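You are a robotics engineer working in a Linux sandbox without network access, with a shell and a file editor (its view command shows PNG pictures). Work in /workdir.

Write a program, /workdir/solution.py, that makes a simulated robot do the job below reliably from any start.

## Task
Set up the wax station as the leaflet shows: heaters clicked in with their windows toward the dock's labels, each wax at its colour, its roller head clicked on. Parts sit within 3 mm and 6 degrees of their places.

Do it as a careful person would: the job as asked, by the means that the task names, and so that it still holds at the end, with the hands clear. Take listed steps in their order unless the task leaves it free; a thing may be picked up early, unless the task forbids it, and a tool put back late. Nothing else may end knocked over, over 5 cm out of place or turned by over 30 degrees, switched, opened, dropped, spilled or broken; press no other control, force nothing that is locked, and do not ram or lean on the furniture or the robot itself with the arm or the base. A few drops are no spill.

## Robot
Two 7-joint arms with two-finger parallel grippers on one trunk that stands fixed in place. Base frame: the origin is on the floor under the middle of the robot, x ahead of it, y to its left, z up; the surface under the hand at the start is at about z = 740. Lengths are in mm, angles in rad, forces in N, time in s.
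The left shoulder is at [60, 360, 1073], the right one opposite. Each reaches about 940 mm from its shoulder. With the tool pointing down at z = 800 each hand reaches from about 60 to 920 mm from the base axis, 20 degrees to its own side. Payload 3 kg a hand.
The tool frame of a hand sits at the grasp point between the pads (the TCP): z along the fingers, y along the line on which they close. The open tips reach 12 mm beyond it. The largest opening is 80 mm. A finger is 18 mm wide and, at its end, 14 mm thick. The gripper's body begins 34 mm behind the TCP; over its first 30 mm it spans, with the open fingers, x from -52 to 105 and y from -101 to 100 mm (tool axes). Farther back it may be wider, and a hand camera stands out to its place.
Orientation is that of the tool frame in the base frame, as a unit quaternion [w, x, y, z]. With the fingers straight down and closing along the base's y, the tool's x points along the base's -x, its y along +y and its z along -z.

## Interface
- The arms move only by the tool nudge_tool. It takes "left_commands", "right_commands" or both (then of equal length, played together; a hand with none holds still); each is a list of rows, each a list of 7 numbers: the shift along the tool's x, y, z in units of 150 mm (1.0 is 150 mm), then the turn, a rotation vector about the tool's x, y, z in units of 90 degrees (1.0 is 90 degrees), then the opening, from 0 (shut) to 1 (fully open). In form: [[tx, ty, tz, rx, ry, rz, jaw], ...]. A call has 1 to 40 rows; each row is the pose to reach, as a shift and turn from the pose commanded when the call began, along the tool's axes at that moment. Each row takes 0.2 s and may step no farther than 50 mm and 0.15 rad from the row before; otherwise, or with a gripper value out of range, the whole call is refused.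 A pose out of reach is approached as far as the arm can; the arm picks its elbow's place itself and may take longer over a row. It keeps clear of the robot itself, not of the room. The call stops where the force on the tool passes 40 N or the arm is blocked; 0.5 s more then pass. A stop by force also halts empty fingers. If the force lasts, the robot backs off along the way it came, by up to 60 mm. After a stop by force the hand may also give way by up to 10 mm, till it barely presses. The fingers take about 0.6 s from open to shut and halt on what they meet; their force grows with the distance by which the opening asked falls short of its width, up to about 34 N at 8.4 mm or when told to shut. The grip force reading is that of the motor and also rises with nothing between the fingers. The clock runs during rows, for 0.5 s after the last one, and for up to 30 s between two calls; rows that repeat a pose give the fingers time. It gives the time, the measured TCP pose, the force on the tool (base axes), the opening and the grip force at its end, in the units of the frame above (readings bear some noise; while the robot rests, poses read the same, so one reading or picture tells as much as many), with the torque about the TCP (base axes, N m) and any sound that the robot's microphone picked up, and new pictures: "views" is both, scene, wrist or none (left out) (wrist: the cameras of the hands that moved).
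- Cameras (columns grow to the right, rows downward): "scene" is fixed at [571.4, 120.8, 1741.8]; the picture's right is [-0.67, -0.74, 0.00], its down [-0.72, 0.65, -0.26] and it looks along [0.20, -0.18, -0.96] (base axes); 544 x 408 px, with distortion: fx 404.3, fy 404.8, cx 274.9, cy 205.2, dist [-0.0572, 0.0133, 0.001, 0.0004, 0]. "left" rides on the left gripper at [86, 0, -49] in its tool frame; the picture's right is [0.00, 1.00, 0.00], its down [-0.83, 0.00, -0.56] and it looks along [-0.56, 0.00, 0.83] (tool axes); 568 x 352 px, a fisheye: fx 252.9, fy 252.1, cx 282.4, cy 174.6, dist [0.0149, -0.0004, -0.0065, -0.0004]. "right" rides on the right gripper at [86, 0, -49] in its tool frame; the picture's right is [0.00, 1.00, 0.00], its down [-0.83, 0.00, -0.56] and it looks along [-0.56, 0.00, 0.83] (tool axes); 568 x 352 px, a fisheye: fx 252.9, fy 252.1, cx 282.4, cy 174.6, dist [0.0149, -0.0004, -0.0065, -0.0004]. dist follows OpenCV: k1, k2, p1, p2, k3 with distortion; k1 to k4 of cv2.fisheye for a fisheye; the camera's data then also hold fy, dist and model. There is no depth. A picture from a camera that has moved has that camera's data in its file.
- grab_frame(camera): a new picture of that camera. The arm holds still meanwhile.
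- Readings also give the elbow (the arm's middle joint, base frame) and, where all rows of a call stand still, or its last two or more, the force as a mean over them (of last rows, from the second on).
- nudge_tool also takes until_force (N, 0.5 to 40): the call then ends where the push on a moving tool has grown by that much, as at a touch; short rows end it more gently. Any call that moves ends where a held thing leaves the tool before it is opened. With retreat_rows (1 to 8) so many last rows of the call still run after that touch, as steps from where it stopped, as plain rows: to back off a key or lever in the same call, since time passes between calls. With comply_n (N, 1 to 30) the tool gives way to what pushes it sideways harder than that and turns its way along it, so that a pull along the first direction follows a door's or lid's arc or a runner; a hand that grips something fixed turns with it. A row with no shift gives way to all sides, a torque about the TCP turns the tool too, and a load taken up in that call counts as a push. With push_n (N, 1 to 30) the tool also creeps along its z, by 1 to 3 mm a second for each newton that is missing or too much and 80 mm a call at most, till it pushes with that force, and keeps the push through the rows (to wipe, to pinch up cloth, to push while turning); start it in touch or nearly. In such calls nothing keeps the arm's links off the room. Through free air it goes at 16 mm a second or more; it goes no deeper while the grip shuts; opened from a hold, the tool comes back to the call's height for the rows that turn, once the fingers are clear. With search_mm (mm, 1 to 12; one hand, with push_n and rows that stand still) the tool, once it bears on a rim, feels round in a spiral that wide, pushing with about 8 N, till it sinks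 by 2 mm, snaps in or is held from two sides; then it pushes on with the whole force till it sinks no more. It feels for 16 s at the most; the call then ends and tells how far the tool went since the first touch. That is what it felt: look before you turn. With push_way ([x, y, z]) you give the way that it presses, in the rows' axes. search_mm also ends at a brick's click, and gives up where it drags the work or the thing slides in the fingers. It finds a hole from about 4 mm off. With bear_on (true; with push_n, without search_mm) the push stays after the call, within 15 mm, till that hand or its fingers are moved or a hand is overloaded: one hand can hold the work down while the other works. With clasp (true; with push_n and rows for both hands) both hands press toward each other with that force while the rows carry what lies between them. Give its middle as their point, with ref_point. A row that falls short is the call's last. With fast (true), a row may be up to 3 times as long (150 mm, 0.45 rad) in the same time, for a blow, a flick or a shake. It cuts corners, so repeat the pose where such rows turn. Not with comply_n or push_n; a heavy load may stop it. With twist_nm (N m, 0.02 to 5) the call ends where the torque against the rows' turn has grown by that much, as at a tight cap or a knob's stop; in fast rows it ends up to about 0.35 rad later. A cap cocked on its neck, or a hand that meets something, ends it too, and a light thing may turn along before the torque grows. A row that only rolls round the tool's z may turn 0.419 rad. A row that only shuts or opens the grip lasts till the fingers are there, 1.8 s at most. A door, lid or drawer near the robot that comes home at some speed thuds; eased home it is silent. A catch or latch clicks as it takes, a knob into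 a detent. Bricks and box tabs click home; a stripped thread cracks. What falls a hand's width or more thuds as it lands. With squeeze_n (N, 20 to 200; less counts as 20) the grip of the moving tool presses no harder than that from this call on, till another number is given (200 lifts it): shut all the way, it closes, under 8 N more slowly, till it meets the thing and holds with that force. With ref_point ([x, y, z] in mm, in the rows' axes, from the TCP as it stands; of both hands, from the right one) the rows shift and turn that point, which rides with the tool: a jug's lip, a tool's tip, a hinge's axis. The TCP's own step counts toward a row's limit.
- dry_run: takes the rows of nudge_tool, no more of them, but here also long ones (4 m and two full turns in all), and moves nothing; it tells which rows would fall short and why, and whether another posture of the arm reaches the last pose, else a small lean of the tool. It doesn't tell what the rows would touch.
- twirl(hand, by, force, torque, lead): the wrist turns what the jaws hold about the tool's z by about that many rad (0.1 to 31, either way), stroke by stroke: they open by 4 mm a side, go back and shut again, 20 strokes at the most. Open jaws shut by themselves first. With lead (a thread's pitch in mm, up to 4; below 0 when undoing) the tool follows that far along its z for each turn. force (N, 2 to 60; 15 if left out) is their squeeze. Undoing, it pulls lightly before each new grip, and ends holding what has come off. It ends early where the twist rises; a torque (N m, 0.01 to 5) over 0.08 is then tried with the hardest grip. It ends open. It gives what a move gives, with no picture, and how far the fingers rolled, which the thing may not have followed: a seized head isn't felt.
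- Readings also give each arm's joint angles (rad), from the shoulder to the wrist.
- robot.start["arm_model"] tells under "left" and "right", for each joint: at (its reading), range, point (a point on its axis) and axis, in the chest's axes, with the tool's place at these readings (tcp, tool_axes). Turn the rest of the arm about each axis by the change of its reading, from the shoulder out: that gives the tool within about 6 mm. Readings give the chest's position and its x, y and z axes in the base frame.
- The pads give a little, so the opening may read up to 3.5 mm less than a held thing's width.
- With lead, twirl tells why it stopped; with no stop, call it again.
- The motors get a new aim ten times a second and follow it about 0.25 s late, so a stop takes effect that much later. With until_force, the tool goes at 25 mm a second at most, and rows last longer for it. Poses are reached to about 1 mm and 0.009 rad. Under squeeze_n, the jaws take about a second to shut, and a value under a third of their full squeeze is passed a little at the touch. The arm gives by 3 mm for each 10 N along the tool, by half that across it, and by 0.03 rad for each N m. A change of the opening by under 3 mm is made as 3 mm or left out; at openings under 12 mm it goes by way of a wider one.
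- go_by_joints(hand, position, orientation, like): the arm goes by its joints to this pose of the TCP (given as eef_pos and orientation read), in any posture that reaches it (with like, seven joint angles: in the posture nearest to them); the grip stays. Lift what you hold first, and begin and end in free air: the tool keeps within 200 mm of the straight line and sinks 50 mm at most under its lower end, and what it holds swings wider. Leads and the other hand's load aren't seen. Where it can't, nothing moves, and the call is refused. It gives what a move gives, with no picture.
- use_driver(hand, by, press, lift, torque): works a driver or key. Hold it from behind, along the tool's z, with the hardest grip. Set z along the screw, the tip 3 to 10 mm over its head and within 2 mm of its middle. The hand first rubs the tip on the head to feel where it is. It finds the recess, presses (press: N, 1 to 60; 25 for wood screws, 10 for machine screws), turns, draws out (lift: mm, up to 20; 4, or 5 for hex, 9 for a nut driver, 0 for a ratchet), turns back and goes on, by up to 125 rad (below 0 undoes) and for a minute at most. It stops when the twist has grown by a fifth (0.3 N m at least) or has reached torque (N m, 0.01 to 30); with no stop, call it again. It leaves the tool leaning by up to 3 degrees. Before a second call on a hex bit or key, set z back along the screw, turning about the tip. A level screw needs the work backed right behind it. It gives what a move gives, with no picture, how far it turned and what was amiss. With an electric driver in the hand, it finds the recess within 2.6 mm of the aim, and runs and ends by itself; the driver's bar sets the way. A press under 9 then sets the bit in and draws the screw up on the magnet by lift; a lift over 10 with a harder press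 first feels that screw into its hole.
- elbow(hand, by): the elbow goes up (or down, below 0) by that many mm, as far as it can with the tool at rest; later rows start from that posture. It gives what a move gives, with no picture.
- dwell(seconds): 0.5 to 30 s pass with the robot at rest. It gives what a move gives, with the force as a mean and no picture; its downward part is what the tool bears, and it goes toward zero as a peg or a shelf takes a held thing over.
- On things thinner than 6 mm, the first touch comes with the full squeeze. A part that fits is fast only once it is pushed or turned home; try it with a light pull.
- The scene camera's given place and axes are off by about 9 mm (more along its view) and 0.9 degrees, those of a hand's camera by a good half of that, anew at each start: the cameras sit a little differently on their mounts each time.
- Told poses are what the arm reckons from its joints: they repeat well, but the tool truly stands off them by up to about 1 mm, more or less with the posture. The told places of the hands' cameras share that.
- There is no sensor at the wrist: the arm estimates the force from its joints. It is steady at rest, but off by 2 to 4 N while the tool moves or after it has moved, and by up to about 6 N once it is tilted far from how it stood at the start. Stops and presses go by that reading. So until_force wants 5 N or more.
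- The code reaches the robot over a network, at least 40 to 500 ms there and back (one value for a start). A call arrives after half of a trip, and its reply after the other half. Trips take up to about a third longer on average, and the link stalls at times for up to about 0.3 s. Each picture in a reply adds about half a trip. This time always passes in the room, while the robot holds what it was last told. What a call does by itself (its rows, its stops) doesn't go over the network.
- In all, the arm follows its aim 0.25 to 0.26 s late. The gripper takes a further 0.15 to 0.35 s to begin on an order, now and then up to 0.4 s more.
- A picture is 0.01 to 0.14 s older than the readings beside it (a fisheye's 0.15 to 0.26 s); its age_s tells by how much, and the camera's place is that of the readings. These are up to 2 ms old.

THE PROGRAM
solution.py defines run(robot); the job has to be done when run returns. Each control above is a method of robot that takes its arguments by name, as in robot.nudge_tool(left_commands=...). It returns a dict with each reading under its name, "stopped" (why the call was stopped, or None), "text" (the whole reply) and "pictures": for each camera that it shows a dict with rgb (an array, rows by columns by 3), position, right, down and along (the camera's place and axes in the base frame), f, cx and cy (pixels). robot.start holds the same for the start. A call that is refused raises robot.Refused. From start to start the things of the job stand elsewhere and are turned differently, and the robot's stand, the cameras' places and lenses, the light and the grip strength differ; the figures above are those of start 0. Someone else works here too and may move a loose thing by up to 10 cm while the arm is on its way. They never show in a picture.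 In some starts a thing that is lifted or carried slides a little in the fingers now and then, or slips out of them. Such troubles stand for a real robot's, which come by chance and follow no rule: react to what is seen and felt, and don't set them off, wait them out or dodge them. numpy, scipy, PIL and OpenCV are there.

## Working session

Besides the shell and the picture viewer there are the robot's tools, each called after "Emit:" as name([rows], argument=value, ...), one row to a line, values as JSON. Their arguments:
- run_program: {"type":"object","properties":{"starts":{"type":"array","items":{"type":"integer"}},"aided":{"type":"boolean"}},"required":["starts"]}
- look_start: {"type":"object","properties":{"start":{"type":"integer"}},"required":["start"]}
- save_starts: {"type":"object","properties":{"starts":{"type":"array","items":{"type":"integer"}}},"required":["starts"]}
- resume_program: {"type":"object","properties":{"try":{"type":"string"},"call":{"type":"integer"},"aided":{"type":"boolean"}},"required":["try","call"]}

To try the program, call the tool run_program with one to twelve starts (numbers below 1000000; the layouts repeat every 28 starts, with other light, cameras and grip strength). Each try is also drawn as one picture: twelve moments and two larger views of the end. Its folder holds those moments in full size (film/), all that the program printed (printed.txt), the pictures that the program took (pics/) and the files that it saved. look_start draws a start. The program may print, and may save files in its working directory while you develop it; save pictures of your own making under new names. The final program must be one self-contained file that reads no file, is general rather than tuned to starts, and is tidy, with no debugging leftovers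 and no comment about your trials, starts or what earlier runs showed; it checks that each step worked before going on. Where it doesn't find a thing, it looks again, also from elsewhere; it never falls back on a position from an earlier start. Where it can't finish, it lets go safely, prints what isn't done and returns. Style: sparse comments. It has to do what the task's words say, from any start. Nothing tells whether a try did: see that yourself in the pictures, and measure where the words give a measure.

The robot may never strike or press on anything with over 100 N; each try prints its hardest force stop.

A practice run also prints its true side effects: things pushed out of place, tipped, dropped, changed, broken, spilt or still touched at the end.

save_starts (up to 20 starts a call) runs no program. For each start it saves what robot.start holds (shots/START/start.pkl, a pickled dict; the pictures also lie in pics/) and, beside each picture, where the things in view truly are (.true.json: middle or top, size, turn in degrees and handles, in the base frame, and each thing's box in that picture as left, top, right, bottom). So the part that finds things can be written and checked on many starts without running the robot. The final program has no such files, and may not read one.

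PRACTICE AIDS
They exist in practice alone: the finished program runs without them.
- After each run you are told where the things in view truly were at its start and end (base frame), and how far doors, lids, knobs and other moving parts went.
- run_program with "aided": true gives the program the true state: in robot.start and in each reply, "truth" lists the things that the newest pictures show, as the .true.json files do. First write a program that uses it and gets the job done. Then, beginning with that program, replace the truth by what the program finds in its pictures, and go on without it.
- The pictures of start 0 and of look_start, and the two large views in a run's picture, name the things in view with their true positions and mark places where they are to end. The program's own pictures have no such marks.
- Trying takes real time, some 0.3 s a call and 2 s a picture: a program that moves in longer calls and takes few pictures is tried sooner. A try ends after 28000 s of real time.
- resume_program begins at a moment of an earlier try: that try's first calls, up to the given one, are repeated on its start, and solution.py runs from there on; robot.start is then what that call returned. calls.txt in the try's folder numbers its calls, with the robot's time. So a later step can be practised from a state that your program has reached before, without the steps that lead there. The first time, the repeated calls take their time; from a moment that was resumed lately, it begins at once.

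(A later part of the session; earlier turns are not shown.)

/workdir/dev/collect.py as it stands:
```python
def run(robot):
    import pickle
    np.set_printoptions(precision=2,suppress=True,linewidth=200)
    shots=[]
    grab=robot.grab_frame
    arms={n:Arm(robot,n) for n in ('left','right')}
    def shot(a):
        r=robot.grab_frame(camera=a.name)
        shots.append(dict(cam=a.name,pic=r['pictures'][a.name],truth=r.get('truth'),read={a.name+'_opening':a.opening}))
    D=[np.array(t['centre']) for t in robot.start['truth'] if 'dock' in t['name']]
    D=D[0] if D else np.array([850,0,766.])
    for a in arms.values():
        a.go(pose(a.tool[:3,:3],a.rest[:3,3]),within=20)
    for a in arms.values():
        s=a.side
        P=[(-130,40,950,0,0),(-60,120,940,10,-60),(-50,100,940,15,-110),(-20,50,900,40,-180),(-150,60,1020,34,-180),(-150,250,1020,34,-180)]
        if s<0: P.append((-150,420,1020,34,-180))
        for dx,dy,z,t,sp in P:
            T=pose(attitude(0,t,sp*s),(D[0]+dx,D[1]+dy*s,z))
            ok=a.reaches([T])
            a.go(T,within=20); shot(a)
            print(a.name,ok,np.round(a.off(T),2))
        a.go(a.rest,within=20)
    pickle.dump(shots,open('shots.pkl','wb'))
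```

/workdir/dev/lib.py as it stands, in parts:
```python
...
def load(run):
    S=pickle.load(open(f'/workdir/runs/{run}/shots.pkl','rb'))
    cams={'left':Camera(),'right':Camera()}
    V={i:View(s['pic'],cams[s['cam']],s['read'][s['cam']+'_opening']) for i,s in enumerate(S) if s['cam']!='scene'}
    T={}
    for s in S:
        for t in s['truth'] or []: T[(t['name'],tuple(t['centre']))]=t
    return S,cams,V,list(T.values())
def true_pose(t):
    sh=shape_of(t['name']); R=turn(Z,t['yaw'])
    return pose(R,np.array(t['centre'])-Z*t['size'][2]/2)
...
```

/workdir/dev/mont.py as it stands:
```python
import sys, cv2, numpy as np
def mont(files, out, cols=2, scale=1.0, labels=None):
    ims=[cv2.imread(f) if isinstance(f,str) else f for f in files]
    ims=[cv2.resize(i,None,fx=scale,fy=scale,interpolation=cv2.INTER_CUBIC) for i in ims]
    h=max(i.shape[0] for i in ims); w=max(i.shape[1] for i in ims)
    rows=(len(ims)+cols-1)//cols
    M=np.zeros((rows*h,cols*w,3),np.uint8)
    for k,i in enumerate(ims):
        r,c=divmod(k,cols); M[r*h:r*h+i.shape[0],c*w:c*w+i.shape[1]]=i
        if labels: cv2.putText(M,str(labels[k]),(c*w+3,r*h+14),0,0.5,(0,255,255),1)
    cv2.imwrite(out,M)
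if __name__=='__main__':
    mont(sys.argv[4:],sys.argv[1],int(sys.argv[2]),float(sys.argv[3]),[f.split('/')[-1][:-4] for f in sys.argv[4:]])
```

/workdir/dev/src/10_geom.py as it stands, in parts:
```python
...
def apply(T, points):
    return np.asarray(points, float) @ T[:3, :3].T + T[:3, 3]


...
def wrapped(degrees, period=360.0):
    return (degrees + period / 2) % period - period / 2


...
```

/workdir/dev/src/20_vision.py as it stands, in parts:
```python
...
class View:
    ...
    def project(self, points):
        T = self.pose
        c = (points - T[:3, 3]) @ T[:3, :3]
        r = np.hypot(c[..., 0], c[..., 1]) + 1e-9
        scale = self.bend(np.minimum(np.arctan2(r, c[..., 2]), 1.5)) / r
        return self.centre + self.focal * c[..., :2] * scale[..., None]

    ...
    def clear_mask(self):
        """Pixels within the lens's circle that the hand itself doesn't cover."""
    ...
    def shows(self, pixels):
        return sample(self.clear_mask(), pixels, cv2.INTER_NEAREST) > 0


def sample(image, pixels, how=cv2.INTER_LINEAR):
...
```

Emit:
run_program(starts=[0,15,21,7], aided=true)

```text
start 0: the program ran to its end; ended at 40 s after 43 calls; force stops 0; side effects: none; picture: runs/008_start0/film.png
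truly, at the start (base frame, mm): wax heater dock middle [853.0, -26.0, 766.0], turned -90.0 degrees; honey wax cartridge middle [785.0, -313.0, 806.0], turned -58.0 degrees; clear roller cover middle [733.0, 84.0, 772.0], turned -86.0 degrees; rose wax cartridge middle [854.0, -288.0, 806.0], turned -86.0 degrees; clear roller cover middle [733.0, -16.0, 772.0], turned -93.0 degrees; aloe wax cartridge middle [698.0, -422.0, 752.0], turned -173.0 degrees; clear roller cover middle [716.0, -98.0, 772.0], turned -154.0 degrees; after wax oil bottle middle [668.0, -186.0, 804.0], turned -90.0 degrees; roll-on heater middle [673.0, 229.0, 798.0], turned -82.0 degrees; yellow roller head middle [653.0, 14.0, 762.0], turned -85.0 degrees; roll-on heater middle [763.0, 217.0, 798.0], turned -95.0 degrees; pink roller head middle [653.0, -76.0, 762.0], turned -98.0 degrees; roll-on heater middle [853.0, 229.0, 798.0], turned -87.0 degrees; green roller head middle [653.0, 104.0, 762.0], turned -90.0 degrees; scrap tray middle [885.0, -425.0, 752.0], turned -90.0 degrees; wax station board middle [768.0, -26.0, 744.0], turned -90.0 degrees
truly, at the end (base frame, mm): wax heater dock middle [853.0, -26.0, 766.0], turned -90.0 degrees; honey wax cartridge middle [785.0, -313.0, 806.0], turned -58.0 degrees; clear roller cover middle [733.0, 84.0, 772.0], turned -86.0 degrees; rose wax cartridge middle [854.0, -288.0, 806.0], turned -86.0 degrees; clear roller cover middle [733.0, -16.0, 772.0], turned -93.0 degrees; aloe wax cartridge middle [698.0, -422.0, 752.0], turned -173.0 degrees; clear roller cover middle [716.0, -98.0, 772.0], turned -154.0 degrees; after wax oil bottle middle [668.0, -186.0, 804.0], turned -90.0 degrees; roll-on heater middle [673.0, 229.0, 798.0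], turned -82.0 degrees; yellow roller head middle [653.0, 14.0, 762.0], turned -85.0 degrees; roll-on heater middle [763.0, 217.0, 798.0], turned -95.0 degrees; pink roller head middle [653.0, -76.0, 762.0], turned -98.0 degrees; roll-on heater middle [853.0, 229.0, 798.0], turned -87.0 degrees; green roller head middle [653.0, 104.0, 762.0], turned -90.0 degrees
left True [2.32 0.26]
left True [1.   0.22]
left True [0.67 0.32]
left True [0.57 0.28]
left True [2.52 0.46]
left True [2.42 0.17]
right True [1.46 0.16]
right True [0.33 0.29]
right True [0.22 0.43]
right True [0.41 0.12]
right True [0.42 0.32]
right True [1.14 0.12]
right True [0.52 0.12]

start 15: the program ran to its end; ended at 39 s after 43 calls; force stops 0; side effects: none; picture: runs/008_start15/film.png
truly, at the start (base frame, mm): wax heater dock middle [847.0, 29.0, 766.0], turned -90.0 degrees; honey wax cartridge middle [705.0, -384.0, 752.0], turned -36.0 degrees; clear roller cover middle [727.0, 139.0, 772.0], turned -86.0 degrees; rose wax cartridge middle [848.0, -233.0, 806.0], turned -86.0 degrees; clear roller cover middle [739.0, 43.0, 772.0], turned 9.0 degrees; aloe wax cartridge middle [614.0, -365.0, 752.0], turned 163.0 degrees; clear roller cover middle [728.0, -22.0, 772.0], turned -141.0 degrees; after wax oil bottle middle [663.0, -131.0, 804.0], turned -90.0 degrees; roll-on heater middle [667.0, 284.0, 798.0], turned -82.0 degrees; yellow roller head middle [647.0, 69.0, 762.0], turned -85.0 degrees; roll-on heater middle [757.0, 272.0, 798.0], turned -95.0 degrees; pink roller head middle [647.0, -21.0, 762.0], turned -98.0 degrees; roll-on heater middle [847.0, 284.0, 798.0], turned -87.0 degrees; green roller head middle [647.0, 159.0, 762.0], turned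 -90.0 degrees; wax station board middle [762.0, 29.0, 744.0], turned -90.0 degrees
truly, at the end (base frame, mm): wax heater dock middle [847.0, 29.0, 766.0], turned -90.0 degrees; honey wax cartridge middle [705.0, -384.0, 752.0], turned -36.0 degrees; clear roller cover middle [727.0, 139.0, 772.0], turned -86.0 degrees; rose wax cartridge middle [848.0, -233.0, 806.0], turned -86.0 degrees; clear roller cover middle [739.0, 43.0, 772.0], turned 9.0 degrees; aloe wax cartridge middle [614.0, -365.0, 752.0], turned 163.0 degrees; clear roller cover middle [728.0, -22.0, 772.0], turned -141.0 degrees; after wax oil bottle middle [663.0, -131.0, 804.0], turned -90.0 degrees; roll-on heater middle [667.0, 284.0, 798.0], turned -82.0 degrees; yellow roller head middle [647.0, 69.0, 762.0], turned -85.0 degrees; roll-on heater middle [757.0, 272.0, 798.0], turned -95.0 degrees; pink roller head middle [647.0, -21.0, 762.0], turned -98.0 degrees; roll-on heater middle [847.0, 284.0, 798.0], turned -87.0 degrees; green roller head middle [647.0, 159.0, 762.0], turned -90.0 degrees
left True [0.57 0.32]
left True [0.37 0.08]
left True [1.24 0.26]
left True [1.85 0.43]
left True [1.1  0.31]
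left True [1.41 0.29]
right True [1.71 0.2 ]
right True [0.75 0.16]
right True [1.07 0.12]
right True [1.47 0.12]
right True [1.51 0.47]
right True [1.42 0.23]
right True [0.41 0.23]

start 21: the program ran to its end; ended at 47 s after 43 calls; force stops 0; side effects: none; picture: runs/008_start21/film.png
truly, at the start (base frame, mm): wax heater dock middle [855.0, 20.0, 766.0], turned -90.0 degrees; honey wax cartridge middle [632.0, -379.0, 752.0], turned -50.0 degrees; clear roller cover middle [735.0, 130.0, 772.0], turned -86.0 degrees; rose wax cartridge middle [855.0, -242.0, 806.0], turned -86.0 degrees; clear roller cover middle [764.0, 33.0, 772.0], turned 105.0 degrees; aloe wax cartridge middle [675.0, -230.0, 806.0], turned -81.0 degrees; clear roller cover middle [735.0, -70.0, 772.0], turned -83.0 degrees; after wax oil bottle middle [670.0, -140.0, 804.0], turned -90.0 degrees; roll-on heater middle [675.0, 275.0, 798.0], turned -82.0 degrees; yellow roller head middle [655.0, 60.0, 762.0], turned -85.0 degrees; roll-on heater middle [765.0, 263.0, 798.0], turned -95.0 degrees; pink roller head middle [655.0, -30.0, 762.0], turned -98.0 degrees; roll-on heater middle [855.0, 275.0, 798.0], turned -87.0 degrees; green roller head middle [655.0, 150.0, 762.0], turned -90.0 degrees
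truly, at the end (base frame, mm): wax heater dock middle [855.0, 20.0, 766.0], turned -90.0 degrees; honey wax cartridge middle [632.0, -379.0, 752.0], turned -50.0 degrees; clear roller cover middle [735.0, 130.0, 772.0], turned -86.0 degrees; rose wax cartridge middle [855.0, -242.0, 806.0], turned -86.0 degrees; clear roller cover middle [764.0, 33.0, 772.0], turned 105.0 degrees; aloe wax cartridge middle [675.0, -230.0, 806.0], turned -81.0 degrees; clear roller cover middle [735.0, -70.0, 772.0], turned -83.0 degrees; after wax oil bottle middle [670.0, -140.0, 804.0], turned -90.0 degrees; roll-on heater middle [675.0, 275.0, 798.0], turned -82.0 degrees; yellow roller head middle [655.0, 60.0, 762.0], turned -85.0 degrees; roll-on heater middle [765.0, 263.0, 798.0], turned -95.0 degrees; pink roller head middle [655.0, -30.0, 762.0], turned -98.0 degrees; roll-on heater middle [855.0, 275.0, 798.0], turned -87.0 degrees; green roller head middle [655.0, 150.0, 762.0], turned -90.0 degrees
left True [1.98 0.  ]
left True [1.65 0.28]
left True [1.17 0.33]
left True [0.57 0.32]
left True [1.32 0.46]
left True [2.05 0.24]
right True [3.03 0.34]
right True [0.22 0.22]
right True [1.06 0.17]
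right True [0.14 0.18]
right True [0.1  0.32]
right True [0.52 0.31]
right True [0.77 0.31]

start 7: the program ran to its end; ended at 44 s after 43 calls; force stops 0; side effects: none; picture: runs/008_start7/film.png
truly, at the start (base frame, mm): wax heater dock middle [855.0, 20.0, 766.0], turned -90.0 degrees; honey wax cartridge middle [717.0, -233.0, 806.0], turned 57.0 degrees; clear roller cover middle [735.0, 130.0, 772.0], turned -86.0 degrees; rose wax cartridge middle [855.0, -242.0, 806.0], turned -86.0 degrees; clear roller cover middle [718.0, 7.0, 772.0], turned 13.0 degrees; aloe wax cartridge middle [660.0, -367.0, 752.0], turned -28.0 degrees; clear roller cover middle [740.0, -78.0, 772.0], turned 2.0 degrees; after wax oil bottle middle [670.0, -140.0, 804.0], turned -90.0 degrees; roll-on heater middle [675.0, 275.0, 798.0], turned -82.0 degrees; yellow roller head middle [655.0, 60.0, 762.0], turned -85.0 degrees; roll-on heater middle [765.0, 263.0, 798.0], turned -95.0 degrees; pink roller head middle [655.0, -30.0, 762.0], turned -98.0 degrees; roll-on heater middle [855.0, 275.0, 798.0], turned -87.0 degrees; green roller head middle [655.0, 150.0, 762.0], turned -90.0 degrees; wax station board middle [770.0, 20.0, 744.0], turned -90.0 degrees
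truly, at the end (base frame, mm): wax heater dock middle [855.0, 20.0, 766.0], turned -90.0 degrees; honey wax cartridge middle [717.0, -233.0, 806.0], turned 57.0 degrees; clear roller cover middle [735.0, 130.0, 772.0], turned -86.0 degrees; rose wax cartridge middle [855.0, -242.0, 806.0], turned -86.0 degrees; clear roller cover middle [718.0, 7.0, 772.0], turned 13.0 degrees; aloe wax cartridge middle [660.0, -367.0, 752.0], turned -28.0 degrees; clear roller cover middle [740.0, -78.0, 772.0], turned 2.0 degrees; after wax oil bottle middle [670.0, -140.0, 804.0], turned -90.0 degrees; roll-on heater middle [675.0, 275.0, 798.0], turned -82.0 degrees; yellow roller head middle [655.0, 60.0, 762.0], turned -85.0 degrees; roll-on heater middle [765.0, 263.0, 798.0], turned -95.0 degrees; pink roller head middle [655.0, -30.0, 762.0], turned -98.0 degrees; roll-on heater middle [855.0, 275.0, 798.0], turned -87.0 degrees; green roller head middle [655.0, 150.0, 762.0], turned -90.0 degrees
left True [2.21 0.32]
left True [1.14 0.22]
left True [0.81 0.22]
left True [1.16 0.18]
left True [1.16 0.17]
left True [1.12 0.06]
right True [0.81 0.32]
right True [0.64 0.4 ]
right True [1.36 0.38]
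right True [1.63 0.21]
right True [1.08 0.14]
right True [0.63 0.27]
right True [0.88 0.26]
```

```bash
cd /workdir; ls runs
```

```text
003_start1
004_start0
005_start11
005_start4
006_start4
007_start4
008_start0
008_start15
008_start21
008_start7
```

Emit:
run_program(starts=[31,52,67,101,135,222], aided=true)

```text
start 31: the program ran to its end; ended at 45 s after 43 calls; force stops 0; side effects: none; picture: runs/009_start31/film.png
truly, at the start (base frame, mm): wax heater dock middle [853.0, 18.0, 766.0], turned -92.0 degrees; honey wax cartridge middle [775.0, -288.0, 806.0], turned -102.0 degrees; clear roller cover middle [736.0, 131.0, 772.0], turned -88.0 degrees; rose wax cartridge middle [846.0, -244.0, 806.0], turned -88.0 degrees; clear roller cover middle [756.0, 57.0, 772.0], turned 118.0 degrees; aloe wax cartridge middle [616.0, -368.0, 752.0], turned -29.0 degrees; clear roller cover middle [739.0, -41.0, 772.0], turned -179.0 degrees; after wax oil bottle middle [664.0, -137.0, 804.0], turned -92.0 degrees; roll-on heater middle [680.0, 277.0, 798.0], turned -84.0 degrees; yellow roller head middle [654.0, 63.0, 762.0], turned -87.0 degrees; roll-on heater middle [770.0, 263.0, 798.0], turned -97.0 degrees; pink roller head middle [652.0, -27.0, 762.0], turned -100.0 degrees; roll-on heater middle [860.0, 272.0, 798.0], turned -89.0 degrees; green roller head middle [657.0, 153.0, 762.0], turned -92.0 degrees; wax station board middle [768.0, 20.0, 744.0], turned -92.0 degrees
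truly, at the end (base frame, mm): wax heater dock middle [853.0, 18.0, 766.0], turned -92.0 degrees; honey wax cartridge middle [775.0, -288.0, 806.0], turned -102.0 degrees; clear roller cover middle [736.0, 131.0, 772.0], turned -88.0 degrees; rose wax cartridge middle [846.0, -244.0, 806.0], turned -88.0 degrees; clear roller cover middle [756.0, 57.0, 772.0], turned 118.0 degrees; aloe wax cartridge middle [616.0, -368.0, 752.0], turned -29.0 degrees; clear roller cover middle [739.0, -41.0, 772.0], turned -179.0 degrees; after wax oil bottle middle [664.0, -137.0, 804.0], turned -92.0 degrees; roll-on heater middle [680.0, 277.0, 798.0], turned -84.0 degrees; yellow roller head middle [654.0, 63.0, 762.0], turned -87.0 degrees; roll-on heater middle [770.0, 263.0, 798.0], turned -97.0 degrees; pink roller head middle [652.0, -27.0, 762.0], turned -100.0 degrees; roll-on heater middle [860.0, 272.0, 798.0], turned -89.0 degrees; green roller head middle [657.0, 153.0, 762.0], turned -92.0 degrees
left True [0.79 0.  ]
left True [1.54 0.31]
left True [0.62 0.27]
left True [0.62 0.26]
left True [0.84 0.14]
left True [0.4  0.37]
right True [3.24 0.34]
right True [0.88 0.42]
right True [0.67 0.24]
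right True [0.79 0.37]
right True [1.   0.41]
right True [0.92 0.26]
right True [1.45 0.12]

start 52: the program ran to its end; ended at 49 s after 43 calls; force stops 0; side effects: none; picture: runs/009_start52/film.png
truly, at the start (base frame, mm): wax heater dock middle [854.0, -17.0, 766.0], turned -91.0 degrees; honey wax cartridge middle [777.0, -285.0, 806.0], turned -59.0 degrees; clear roller cover middle [736.0, 94.0, 772.0], turned -87.0 degrees; rose wax cartridge middle [850.0, -279.0, 806.0], turned -87.0 degrees; clear roller cover middle [734.0, -6.0, 772.0], turned -94.0 degrees; aloe wax cartridge middle [642.0, -412.0, 752.0], turned 151.0 degrees; clear roller cover middle [748.0, -81.0, 772.0], turned -173.0 degrees; after wax oil bottle middle [666.0, -175.0, 804.0], turned -91.0 degrees; roll-on heater middle [678.0, 240.0, 798.0], turned -83.0 degrees; yellow roller head middle [655.0, 26.0, 762.0], turned -86.0 degrees; roll-on heater middle [768.0, 227.0, 798.0], turned -96.0 degrees; pink roller head middle [653.0, -64.0, 762.0], turned -99.0 degrees; roll-on heater middle [858.0, 238.0, 798.0], turned -88.0 degrees; green roller head middle [656.0, 116.0, 762.0], turned -91.0 degrees; wax station board middle [769.0, -16.0, 744.0], turned -91.0 degrees
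truly, at the end (base frame, mm): wax heater dock middle [854.0, -17.0, 766.0], turned -91.0 degrees; honey wax cartridge middle [777.0, -285.0, 806.0], turned -59.0 degrees; clear roller cover middle [736.0, 94.0, 772.0], turned -87.0 degrees; rose wax cartridge middle [850.0, -279.0, 806.0], turned -87.0 degrees; clear roller cover middle [734.0, -6.0, 772.0], turned -94.0 degrees; aloe wax cartridge middle [642.0, -412.0, 752.0], turned 151.0 degrees; clear roller cover middle [748.0, -81.0, 772.0], turned -173.0 degrees; after wax oil bottle middle [666.0, -175.0, 804.0], turned -91.0 degrees; roll-on heater middle [678.0, 240.0, 798.0], turned -83.0 degrees; yellow roller head middle [655.0, 26.0, 762.0], turned -86.0 degrees; roll-on heater middle [768.0, 227.0, 798.0], turned -96.0 degrees; pink roller head middle [653.0, -64.0, 762.0], turned -99.0 degrees; roll-on heater middle [858.0, 238.0, 798.0], turned -88.0 degrees; green roller head middle [656.0, 116.0, 762.0], turned -91.0 degrees
left True [1.39 0.16]
left True [0.81 0.43]
left True [1.1  0.51]
left True [0.36 0.26]
left True [0.52 0.45]
left True [1.64 0.31]
right True [1.14 0.16]
right True [1.82 0.31]
right True [1.25 0.34]
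right True [0.93 0.5 ]
right True [1.62 0.37]
right True [1.4 0.4]
right True [1.49 0.13]

start 67: the program ran to its end; ended at 46 s after 43 calls; force stops 0; side effects: none; picture: runs/009_start67/film.png
truly, at the start (base frame, mm): wax heater dock middle [848.0, -45.0, 766.0], turned -89.0 degrees; honey wax cartridge middle [726.0, -410.0, 798.0], turned -36.0 degrees; clear roller cover middle [727.0, 63.0, 772.0], turned -85.0 degrees; rose wax cartridge middle [851.0, -307.0, 806.0], turned -85.0 degrees; clear roller cover middle [728.0, -52.0, 772.0], turned 148.0 degrees; aloe wax cartridge middle [657.0, -458.0, 765.0], turned 93.0 degrees; clear roller cover middle [729.0, -137.0, 772.0], turned -82.0 degrees; after wax oil bottle middle [665.0, -207.0, 804.0], turned -89.0 degrees; roll-on heater middle [665.0, 208.0, 798.0], turned -81.0 degrees; yellow roller head middle [647.0, -7.0, 762.0], turned -84.0 degrees; roll-on heater middle [755.0, 197.0, 798.0], turned -94.0 degrees; pink roller head middle [648.0, -97.0, 762.0], turned -97.0 degrees; roll-on heater middle [845.0, 210.0, 798.0], turned -86.0 degrees; green roller head middle [646.0, 83.0, 762.0], turned -89.0 degrees; wax station board middle [763.0, -46.0, 744.0], turned -89.0 degrees
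truly, at the end (base frame, mm): wax heater dock middle [848.0, -45.0, 766.0], turned -89.0 degrees; honey wax cartridge middle [726.0, -410.0, 798.0], turned -36.0 degrees; clear roller cover middle [727.0, 63.0, 772.0], turned -85.0 degrees; rose wax cartridge middle [851.0, -307.0, 806.0], turned -85.0 degrees; clear roller cover middle [728.0, -52.0, 772.0], turned 148.0 degrees; aloe wax cartridge middle [657.0, -458.0, 765.0], turned 93.0 degrees; clear roller cover middle [729.0, -137.0, 772.0], turned -82.0 degrees; after wax oil bottle middle [665.0, -207.0, 804.0], turned -89.0 degrees; roll-on heater middle [665.0, 208.0, 798.0], turned -81.0 degrees; yellow roller head middle [647.0, -7.0, 762.0], turned -84.0 degrees; roll-on heater middle [755.0, 197.0, 798.0], turned -94.0 degrees; pink roller head middle [648.0, -97.0, 762.0], turned -97.0 degrees; roll-on heater middle [845.0, 210.0, 798.0], turned -86.0 degrees; green roller head middle [646.0, 83.0, 762.0], turned -89.0 degrees
left True [3.2  0.32]
left True [0.57 0.16]
left True [0.81 0.24]
left True [0.84 0.26]
left True [0.95 0.18]
left True [0.41 0.39]
right True [1.2  0.41]
right True [0.47 0.15]
right True [0.67 0.28]
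right True [1.02 0.47]
right True [0.42 0.39]
right True [0.94 0.47]
right True [0.84 0.23]

start 101: the program ran to its end; ended at 52 s after 43 calls; force stops 0; side effects: none; picture: runs/009_start101/film.png
truly, at the start (base frame, mm): wax heater dock middle [855.0, 19.0, 766.0], turned -89.0 degrees; honey wax cartridge middle [769.0, -232.0, 806.0], turned -95.0 degrees; clear roller cover middle [733.0, 128.0, 772.0], turned -85.0 degrees; rose wax cartridge middle [859.0, -242.0, 806.0], turned -85.0 degrees; clear roller cover middle [722.0, 32.0, 772.0], turned -162.0 degrees; aloe wax cartridge middle [690.0, -292.0, 806.0], turned 177.0 degrees; clear roller cover middle [732.0, -51.0, 772.0], turned 180.0 degrees; after wax oil bottle middle [673.0, -143.0, 804.0], turned -89.0 degrees; roll-on heater middle [671.0, 272.0, 798.0], turned -81.0 degrees; yellow roller head middle [654.0, 56.0, 762.0], turned -84.0 degrees; roll-on heater middle [761.0, 261.0, 798.0], turned -94.0 degrees; pink roller head middle [656.0, -34.0, 762.0], turned -97.0 degrees; roll-on heater middle [851.0, 274.0, 798.0], turned -86.0 degrees; green roller head middle [653.0, 146.0, 762.0], turned -89.0 degrees; wax station board middle [770.0, 18.0, 744.0], turned -89.0 degrees; scrap tray middle [885.0, -375.0, 752.0], turned -90.0 degrees
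truly, at the end (base frame, mm): wax heater dock middle [855.0, 19.0, 766.0], turned -89.0 degrees; honey wax cartridge middle [769.0, -232.0, 806.0], turned -95.0 degrees; clear roller cover middle [733.0, 128.0, 772.0], turned -85.0 degrees; rose wax cartridge middle [859.0, -242.0, 806.0], turned -85.0 degrees; clear roller cover middle [722.0, 32.0, 772.0], turned -162.0 degrees; aloe wax cartridge middle [690.0, -292.0, 806.0], turned 177.0 degrees; clear roller cover middle [732.0, -51.0, 772.0], turned 180.0 degrees; after wax oil bottle middle [673.0, -143.0, 804.0], turned -89.0 degrees; roll-on heater middle [671.0, 272.0, 798.0], turned -81.0 degrees; yellow roller head middle [654.0, 56.0, 762.0], turned -84.0 degrees; roll-on heater middle [761.0, 261.0, 798.0], turned -94.0 degrees; pink roller head middle [656.0, -34.0, 762.0], turned -97.0 degrees; roll-on heater middle [851.0, 274.0, 798.0], turned -86.0 degrees; green roller head middle [653.0, 146.0, 762.0], turned -89.0 degrees
left True [0.41 0.32]
left True [0.95 0.32]
left True [0.51 0.39]
left True [1.14 0.4 ]
left True [0.61 0.66]
left True [1.28 0.21]
right True [2.31 0.11]
right True [0.64 0.26]
right True [0.97 0.11]
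right True [0.93 0.52]
right True [0.1  0.36]
right True [1.49 0.27]
right True [1.87 0.38]

start 135: the program ran to its end; ended at 42 s after 43 calls; force stops 0; side effects: none; picture: runs/009_start135/film.png
truly, at the start (base frame, mm): wax heater dock middle [855.0, 20.0, 766.0], turned -90.0 degrees; honey wax cartridge middle [731.0, -275.0, 806.0], turned 75.0 degrees; clear roller cover middle [735.0, 130.0, 772.0], turned -86.0 degrees; rose wax cartridge middle [855.0, -242.0, 806.0], turned -86.0 degrees; clear roller cover middle [734.0, 4.0, 772.0], turned -160.0 degrees; aloe wax cartridge middle [675.0, -230.0, 806.0], turned -81.0 degrees; clear roller cover middle [735.0, -70.0, 772.0], turned -83.0 degrees; after wax oil bottle middle [670.0, -140.0, 804.0], turned -90.0 degrees; roll-on heater middle [675.0, 275.0, 798.0], turned -82.0 degrees; yellow roller head middle [655.0, 60.0, 762.0], turned -85.0 degrees; roll-on heater middle [765.0, 263.0, 798.0], turned -95.0 degrees; pink roller head middle [655.0, -30.0, 762.0], turned -98.0 degrees; roll-on heater middle [855.0, 275.0, 798.0], turned -87.0 degrees; green roller head middle [655.0, 150.0, 762.0], turned -90.0 degrees; wax station board middle [770.0, 20.0, 744.0], turned -90.0 degrees
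truly, at the end (base frame, mm): wax heater dock middle [855.0, 20.0, 766.0], turned -90.0 degrees; honey wax cartridge middle [731.0, -275.0, 806.0], turned 75.0 degrees; clear roller cover middle [735.0, 130.0, 772.0], turned -86.0 degrees; rose wax cartridge middle [855.0, -242.0, 806.0], turned -86.0 degrees; clear roller cover middle [734.0, 4.0, 772.0], turned -160.0 degrees; aloe wax cartridge middle [675.0, -230.0, 806.0], turned -81.0 degrees; clear roller cover middle [735.0, -70.0, 772.0], turned -83.0 degrees; after wax oil bottle middle [670.0, -140.0, 804.0], turned -90.0 degrees; roll-on heater middle [675.0, 275.0, 798.0], turned -82.0 degrees; yellow roller head middle [655.0, 60.0, 762.0], turned -85.0 degrees; roll-on heater middle [765.0, 263.0, 798.0], turned -95.0 degrees; pink roller head middle [655.0, -30.0, 762.0], turned -98.0 degrees; roll-on heater middle [855.0, 275.0, 798.0], turned -87.0 degrees; green roller head middle [655.0, 150.0, 762.0], turned -90.0 degrees
left True [1.57 0.16]
left True [0.62 0.37]
left True [0.68 0.31]
left True [0.71 0.38]
left True [1.17 0.12]
left True [0.32 0.26]
right True [1.86 0.16]
right True [0.83 0.23]
right True [1.18 0.53]
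right True [0.61 0.34]
right True [0.36 0.34]
right True [0.88 0.38]
right True [2.12 0.36]

start 222: the program ran to its end; ended at 43 s after 43 calls; force stops 0; side effects: none; picture: runs/009_start222/film.png
truly, at the start (base frame, mm): wax heater dock middle [853.0, 16.0, 766.0], turned -90.0 degrees; honey wax cartridge middle [763.0, -234.0, 806.0], turned -96.0 degrees; clear roller cover middle [733.0, 126.0, 772.0], turned -86.0 degrees; rose wax cartridge middle [853.0, -246.0, 806.0], turned -86.0 degrees; clear roller cover middle [733.0, 26.0, 772.0], turned -93.0 degrees; aloe wax cartridge middle [654.0, -296.0, 806.0], turned -141.0 degrees; clear roller cover middle [757.0, -75.0, 772.0], turned 7.0 degrees; after wax oil bottle middle [668.0, -144.0, 804.0], turned -90.0 degrees; roll-on heater middle [673.0, 271.0, 798.0], turned -82.0 degrees; yellow roller head middle [653.0, 56.0, 762.0], turned -85.0 degrees; roll-on heater middle [763.0, 259.0, 798.0], turned -95.0 degrees; pink roller head middle [653.0, -34.0, 762.0], turned -98.0 degrees; roll-on heater middle [853.0, 271.0, 798.0], turned -87.0 degrees; green roller head middle [653.0, 146.0, 762.0], turned -90.0 degrees; wax station board middle [768.0, 16.0, 744.0], turned -90.0 degrees
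truly, at the end (base frame, mm): wax heater dock middle [853.0, 16.0, 766.0], turned -90.0 degrees; honey wax cartridge middle [763.0, -234.0, 806.0], turned -96.0 degrees; clear roller cover middle [733.0, 126.0, 772.0], turned -86.0 degrees; rose wax cartridge middle [853.0, -246.0, 806.0], turned -86.0 degrees; clear roller cover middle [733.0, 26.0, 772.0], turned -93.0 degrees; aloe wax cartridge middle [654.0, -296.0, 806.0], turned -141.0 degrees; clear roller cover middle [757.0, -75.0, 772.0], turned 7.0 degrees; after wax oil bottle middle [668.0, -144.0, 804.0], turned -90.0 degrees; roll-on heater middle [673.0, 271.0, 798.0], turned -82.0 degrees; yellow roller head middle [653.0, 56.0, 762.0], turned -85.0 degrees; roll-on heater middle [763.0, 259.0, 798.0], turned -95.0 degrees; pink roller head middle [653.0, -34.0, 762.0], turned -98.0 degrees; roll-on heater middle [853.0, 271.0, 798.0], turned -87.0 degrees; green roller head middle [653.0, 146.0, 762.0], turned -90.0 degrees
left True [0.45 0.28]
left True [0.71 0.45]
left True [0.67 0.24]
left True [1.59 0.26]
left True [2.   0.26]
left True [0.97 0.18]
right True [2.71 0.32]
right True [1.03 0.15]
right True [0.88 0.4 ]
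right True [0.79 0.26]
right True [0.37 0.25]
right True [0.46 0.29]
right True [1.03 0.31]
```

```bash
cd /workdir; cat > /tmp/v.py <<'E'
exec(open('/workdir/dev/lib.py').read())
import os
ims=[];lab=[]
for r in sorted(os.listdir('/workdir/runs')):
    if r[:3] in('008','009'):
        S,cams,V,T=load(r)
        for i in (4,11): ims.append(V[i].rgb[...,::-1].astype(np.uint8)); lab.append(r)
mont(ims,'/workdir/view/a.png',4,0.85,lab)
E
python3 /tmp/v.py
```

```text
(no output)
```

View /workdir/view/a.png

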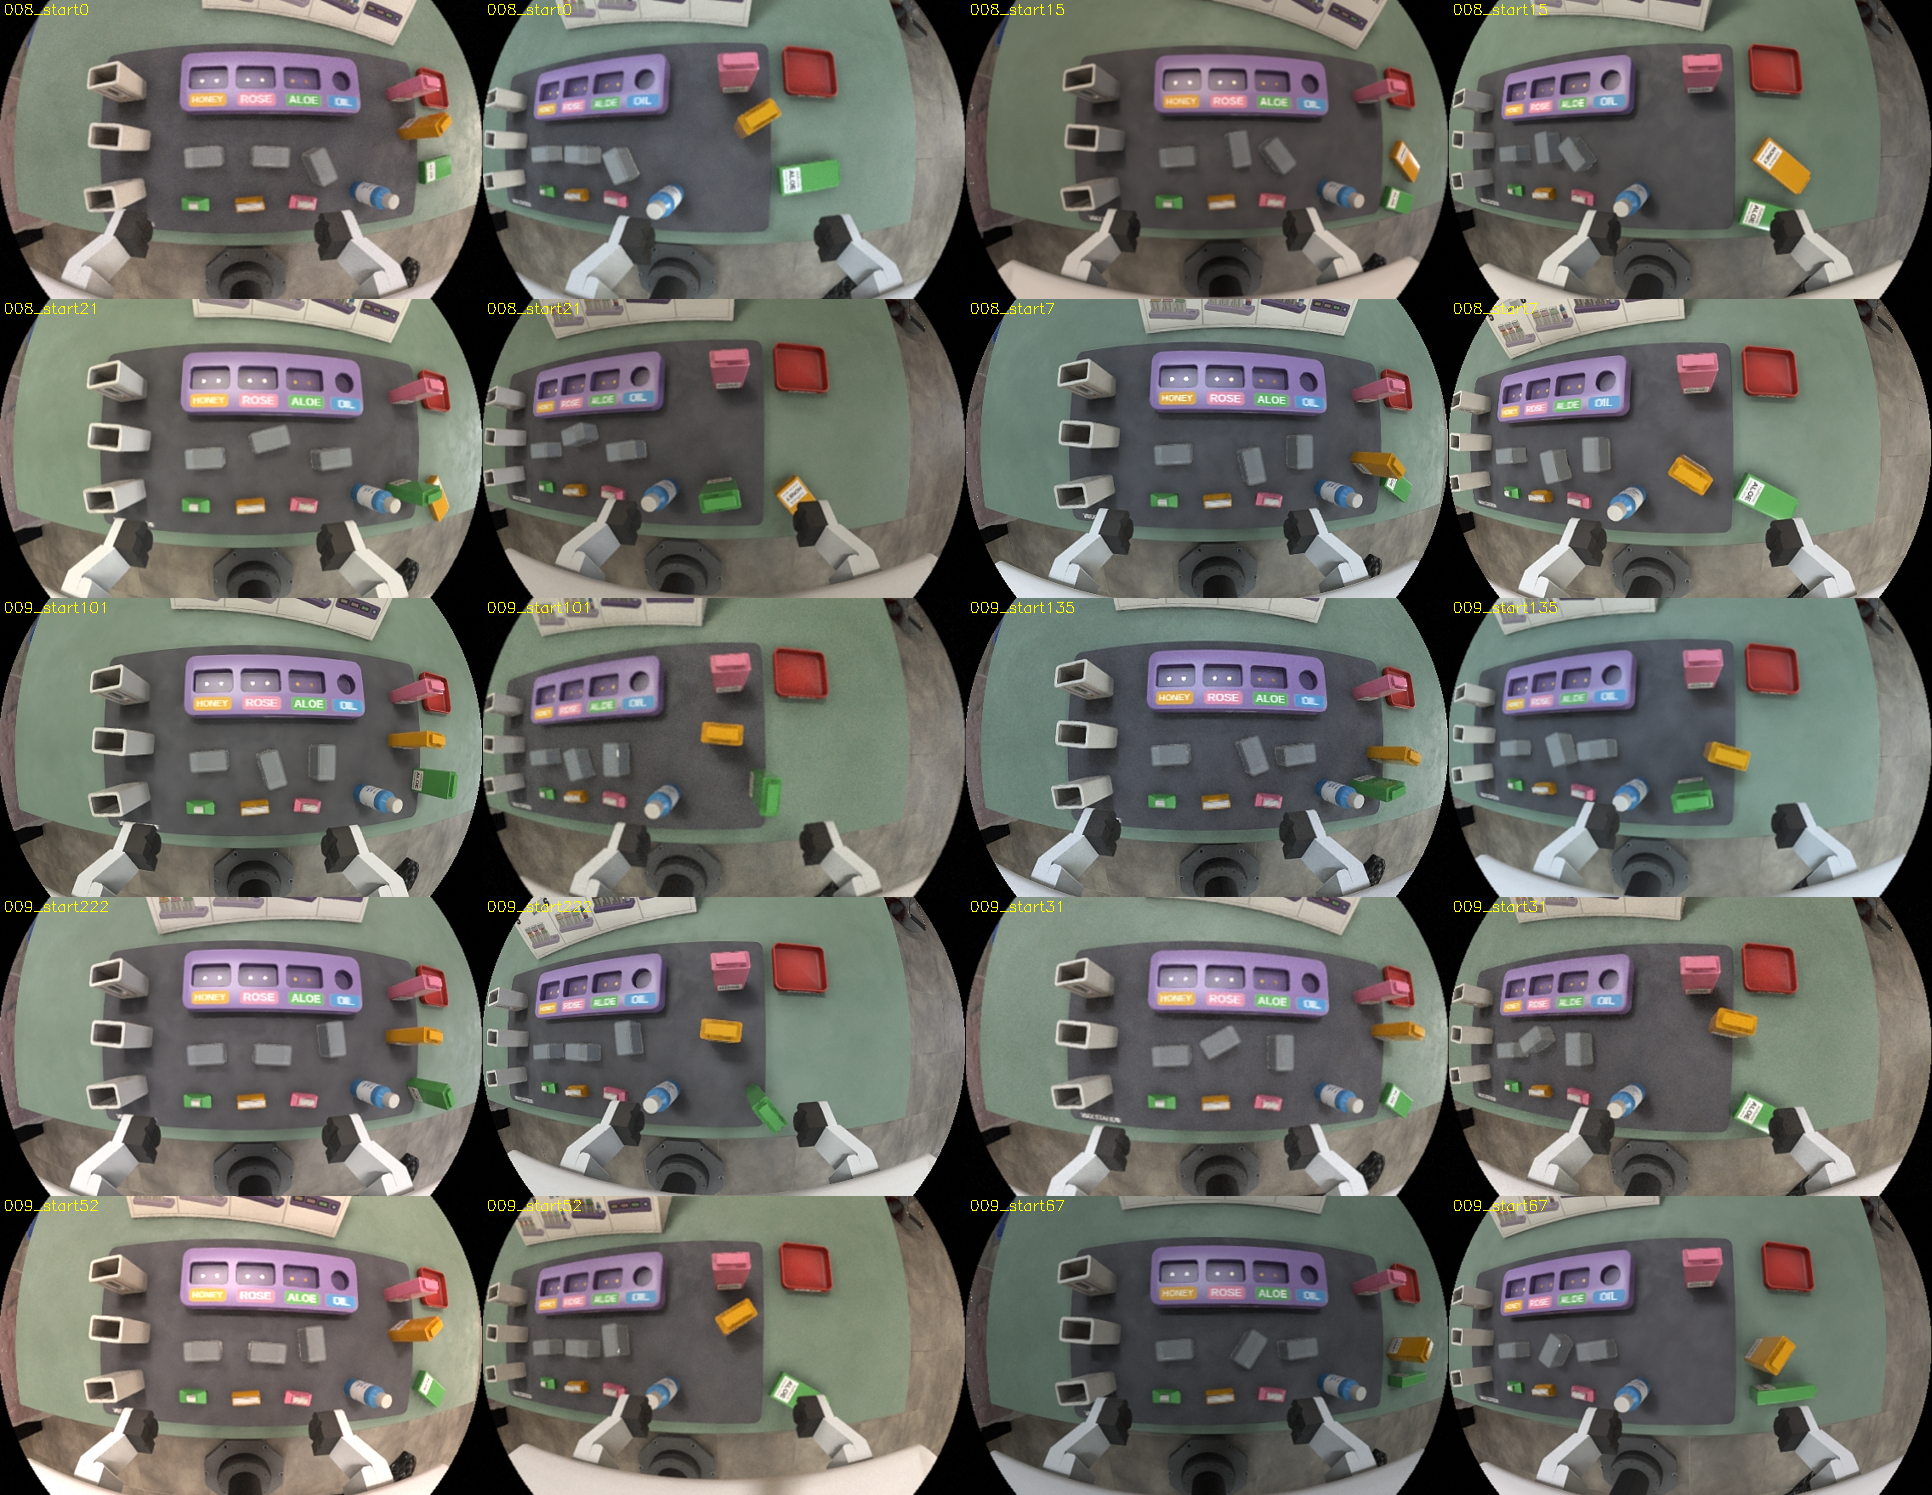

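```bash
cd /workdir; cat > dev/src/30_find.py <<'E'


# ---------------------------------------------------------------- finding shapes by their colours

# Hue with its spread, then the least and the most saturation, against the dark board as grey.
HUES = {"green": (114, 35, 0.25, 2), "pink": (-9, 22, 0.2, 0.56), "red": (4, 18, 0.56, 2),
        "yellow": (38, 17, 0.38, 2), "blue": (205, 25, 0.24, 2), "purple": (280, 32, 0.1, 0.5)}
COLOURS = [*HUES, "white", "clear", "shade"]


def ramp(value, middle, width):
    return np.clip(0.5 + (value - middle) / width, 0, 1)


def colour_maps(view, grey):
    """How much each pixel looks like each of COLOURS, from 0 to 1."""
    rgb = view.smooth / grey
    hue, saturation, _ = np.moveaxis(cv2.cvtColor(rgb, cv2.COLOR_RGB2HSV), 2, 0)
    light = rgb.mean(2) + 0.01
    warm = (rgb[..., 0] - rgb[..., 2]) / light
    greenish = (rgb[..., 1] - (rgb[..., 0] + rgb[..., 2]) / 2) / light
    maps = [ramp(spread - np.abs(wrapped(hue - middle)), 0, 8) * ramp(saturation, least, 0.06)
            * ramp(-saturation, -most, 0.06) * ramp(light, 0.45, 0.2)
            for middle, spread, least, most in HUES.values()]
    plain = ramp(-greenish, -0.075, 0.04) * ramp(greenish, -0.08, 0.04)
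    white = ramp(light + 6 * np.clip(warm, 0, 0.1), 1.55, 0.3) * ramp(-saturation, -0.27, 0.08)
    grey_only = np.where(plain * ramp(-saturation, -0.12, 0.04) > 0.5, light, 1).astype(np.float32)
    small = cv2.resize(cv2.blur(grey_only, (5, 5)), None, fx=0.25, fy=0.25)
    around = cv2.morphologyEx(small, cv2.MORPH_OPEN, np.ones((25, 25), np.uint8))
    around = cv2.resize(cv2.blur(around, (9, 9)), light.shape[::-1])
    clear = ramp(light / np.maximum(around, 0.9), 1.2, 0.2) * ramp(-np.abs(warm), -0.09, 0.05)
    maps += [white * plain, clear * plain * ramp(-light, -2.3, 0.4), ramp(-light, -1.25, 0.4)]
    return np.dstack(maps).astype(np.float32)
E
cat > /tmp/v.py <<'E'
exec(open('/workdir/dev/lib.py').read())
import os
pal=np.array([(0,200,0),(255,120,180),(255,0,0),(255,190,0),(0,120,255),(150,60,220),(255,255,255),(0,255,255),(50,50,50)],np.float32)
ims=[]
for r,ids in (('008_start0',(0,4,11)),('008_start15',(1,5,10)),('009_start52',(3,4,12)),('009_start67',(6,5,11))):
    S,cams,V,T=load(r)
    d=true_pose([t for t in T if 'dock' in t['name']][0])
    pts=apply(d,np.array([(x,y,0) for x in range(-310,311,20) for y in range(-240,70,20)]))
    for i in ids:
        v=V[i]; px=v.project(pts); g=np.median(sample(v.smooth,px[v.shows(px)]),0)
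        m=colour_maps(v,g)
        ims.append(np.clip(m@pal,0,255)[...,::-1].astype(np.uint8)*v.clear_mask()[...,None])
mont(ims,'/workdir/view/a.png',3,1.1)
E
python3 /tmp/v.py
```

```text
(no output)
```

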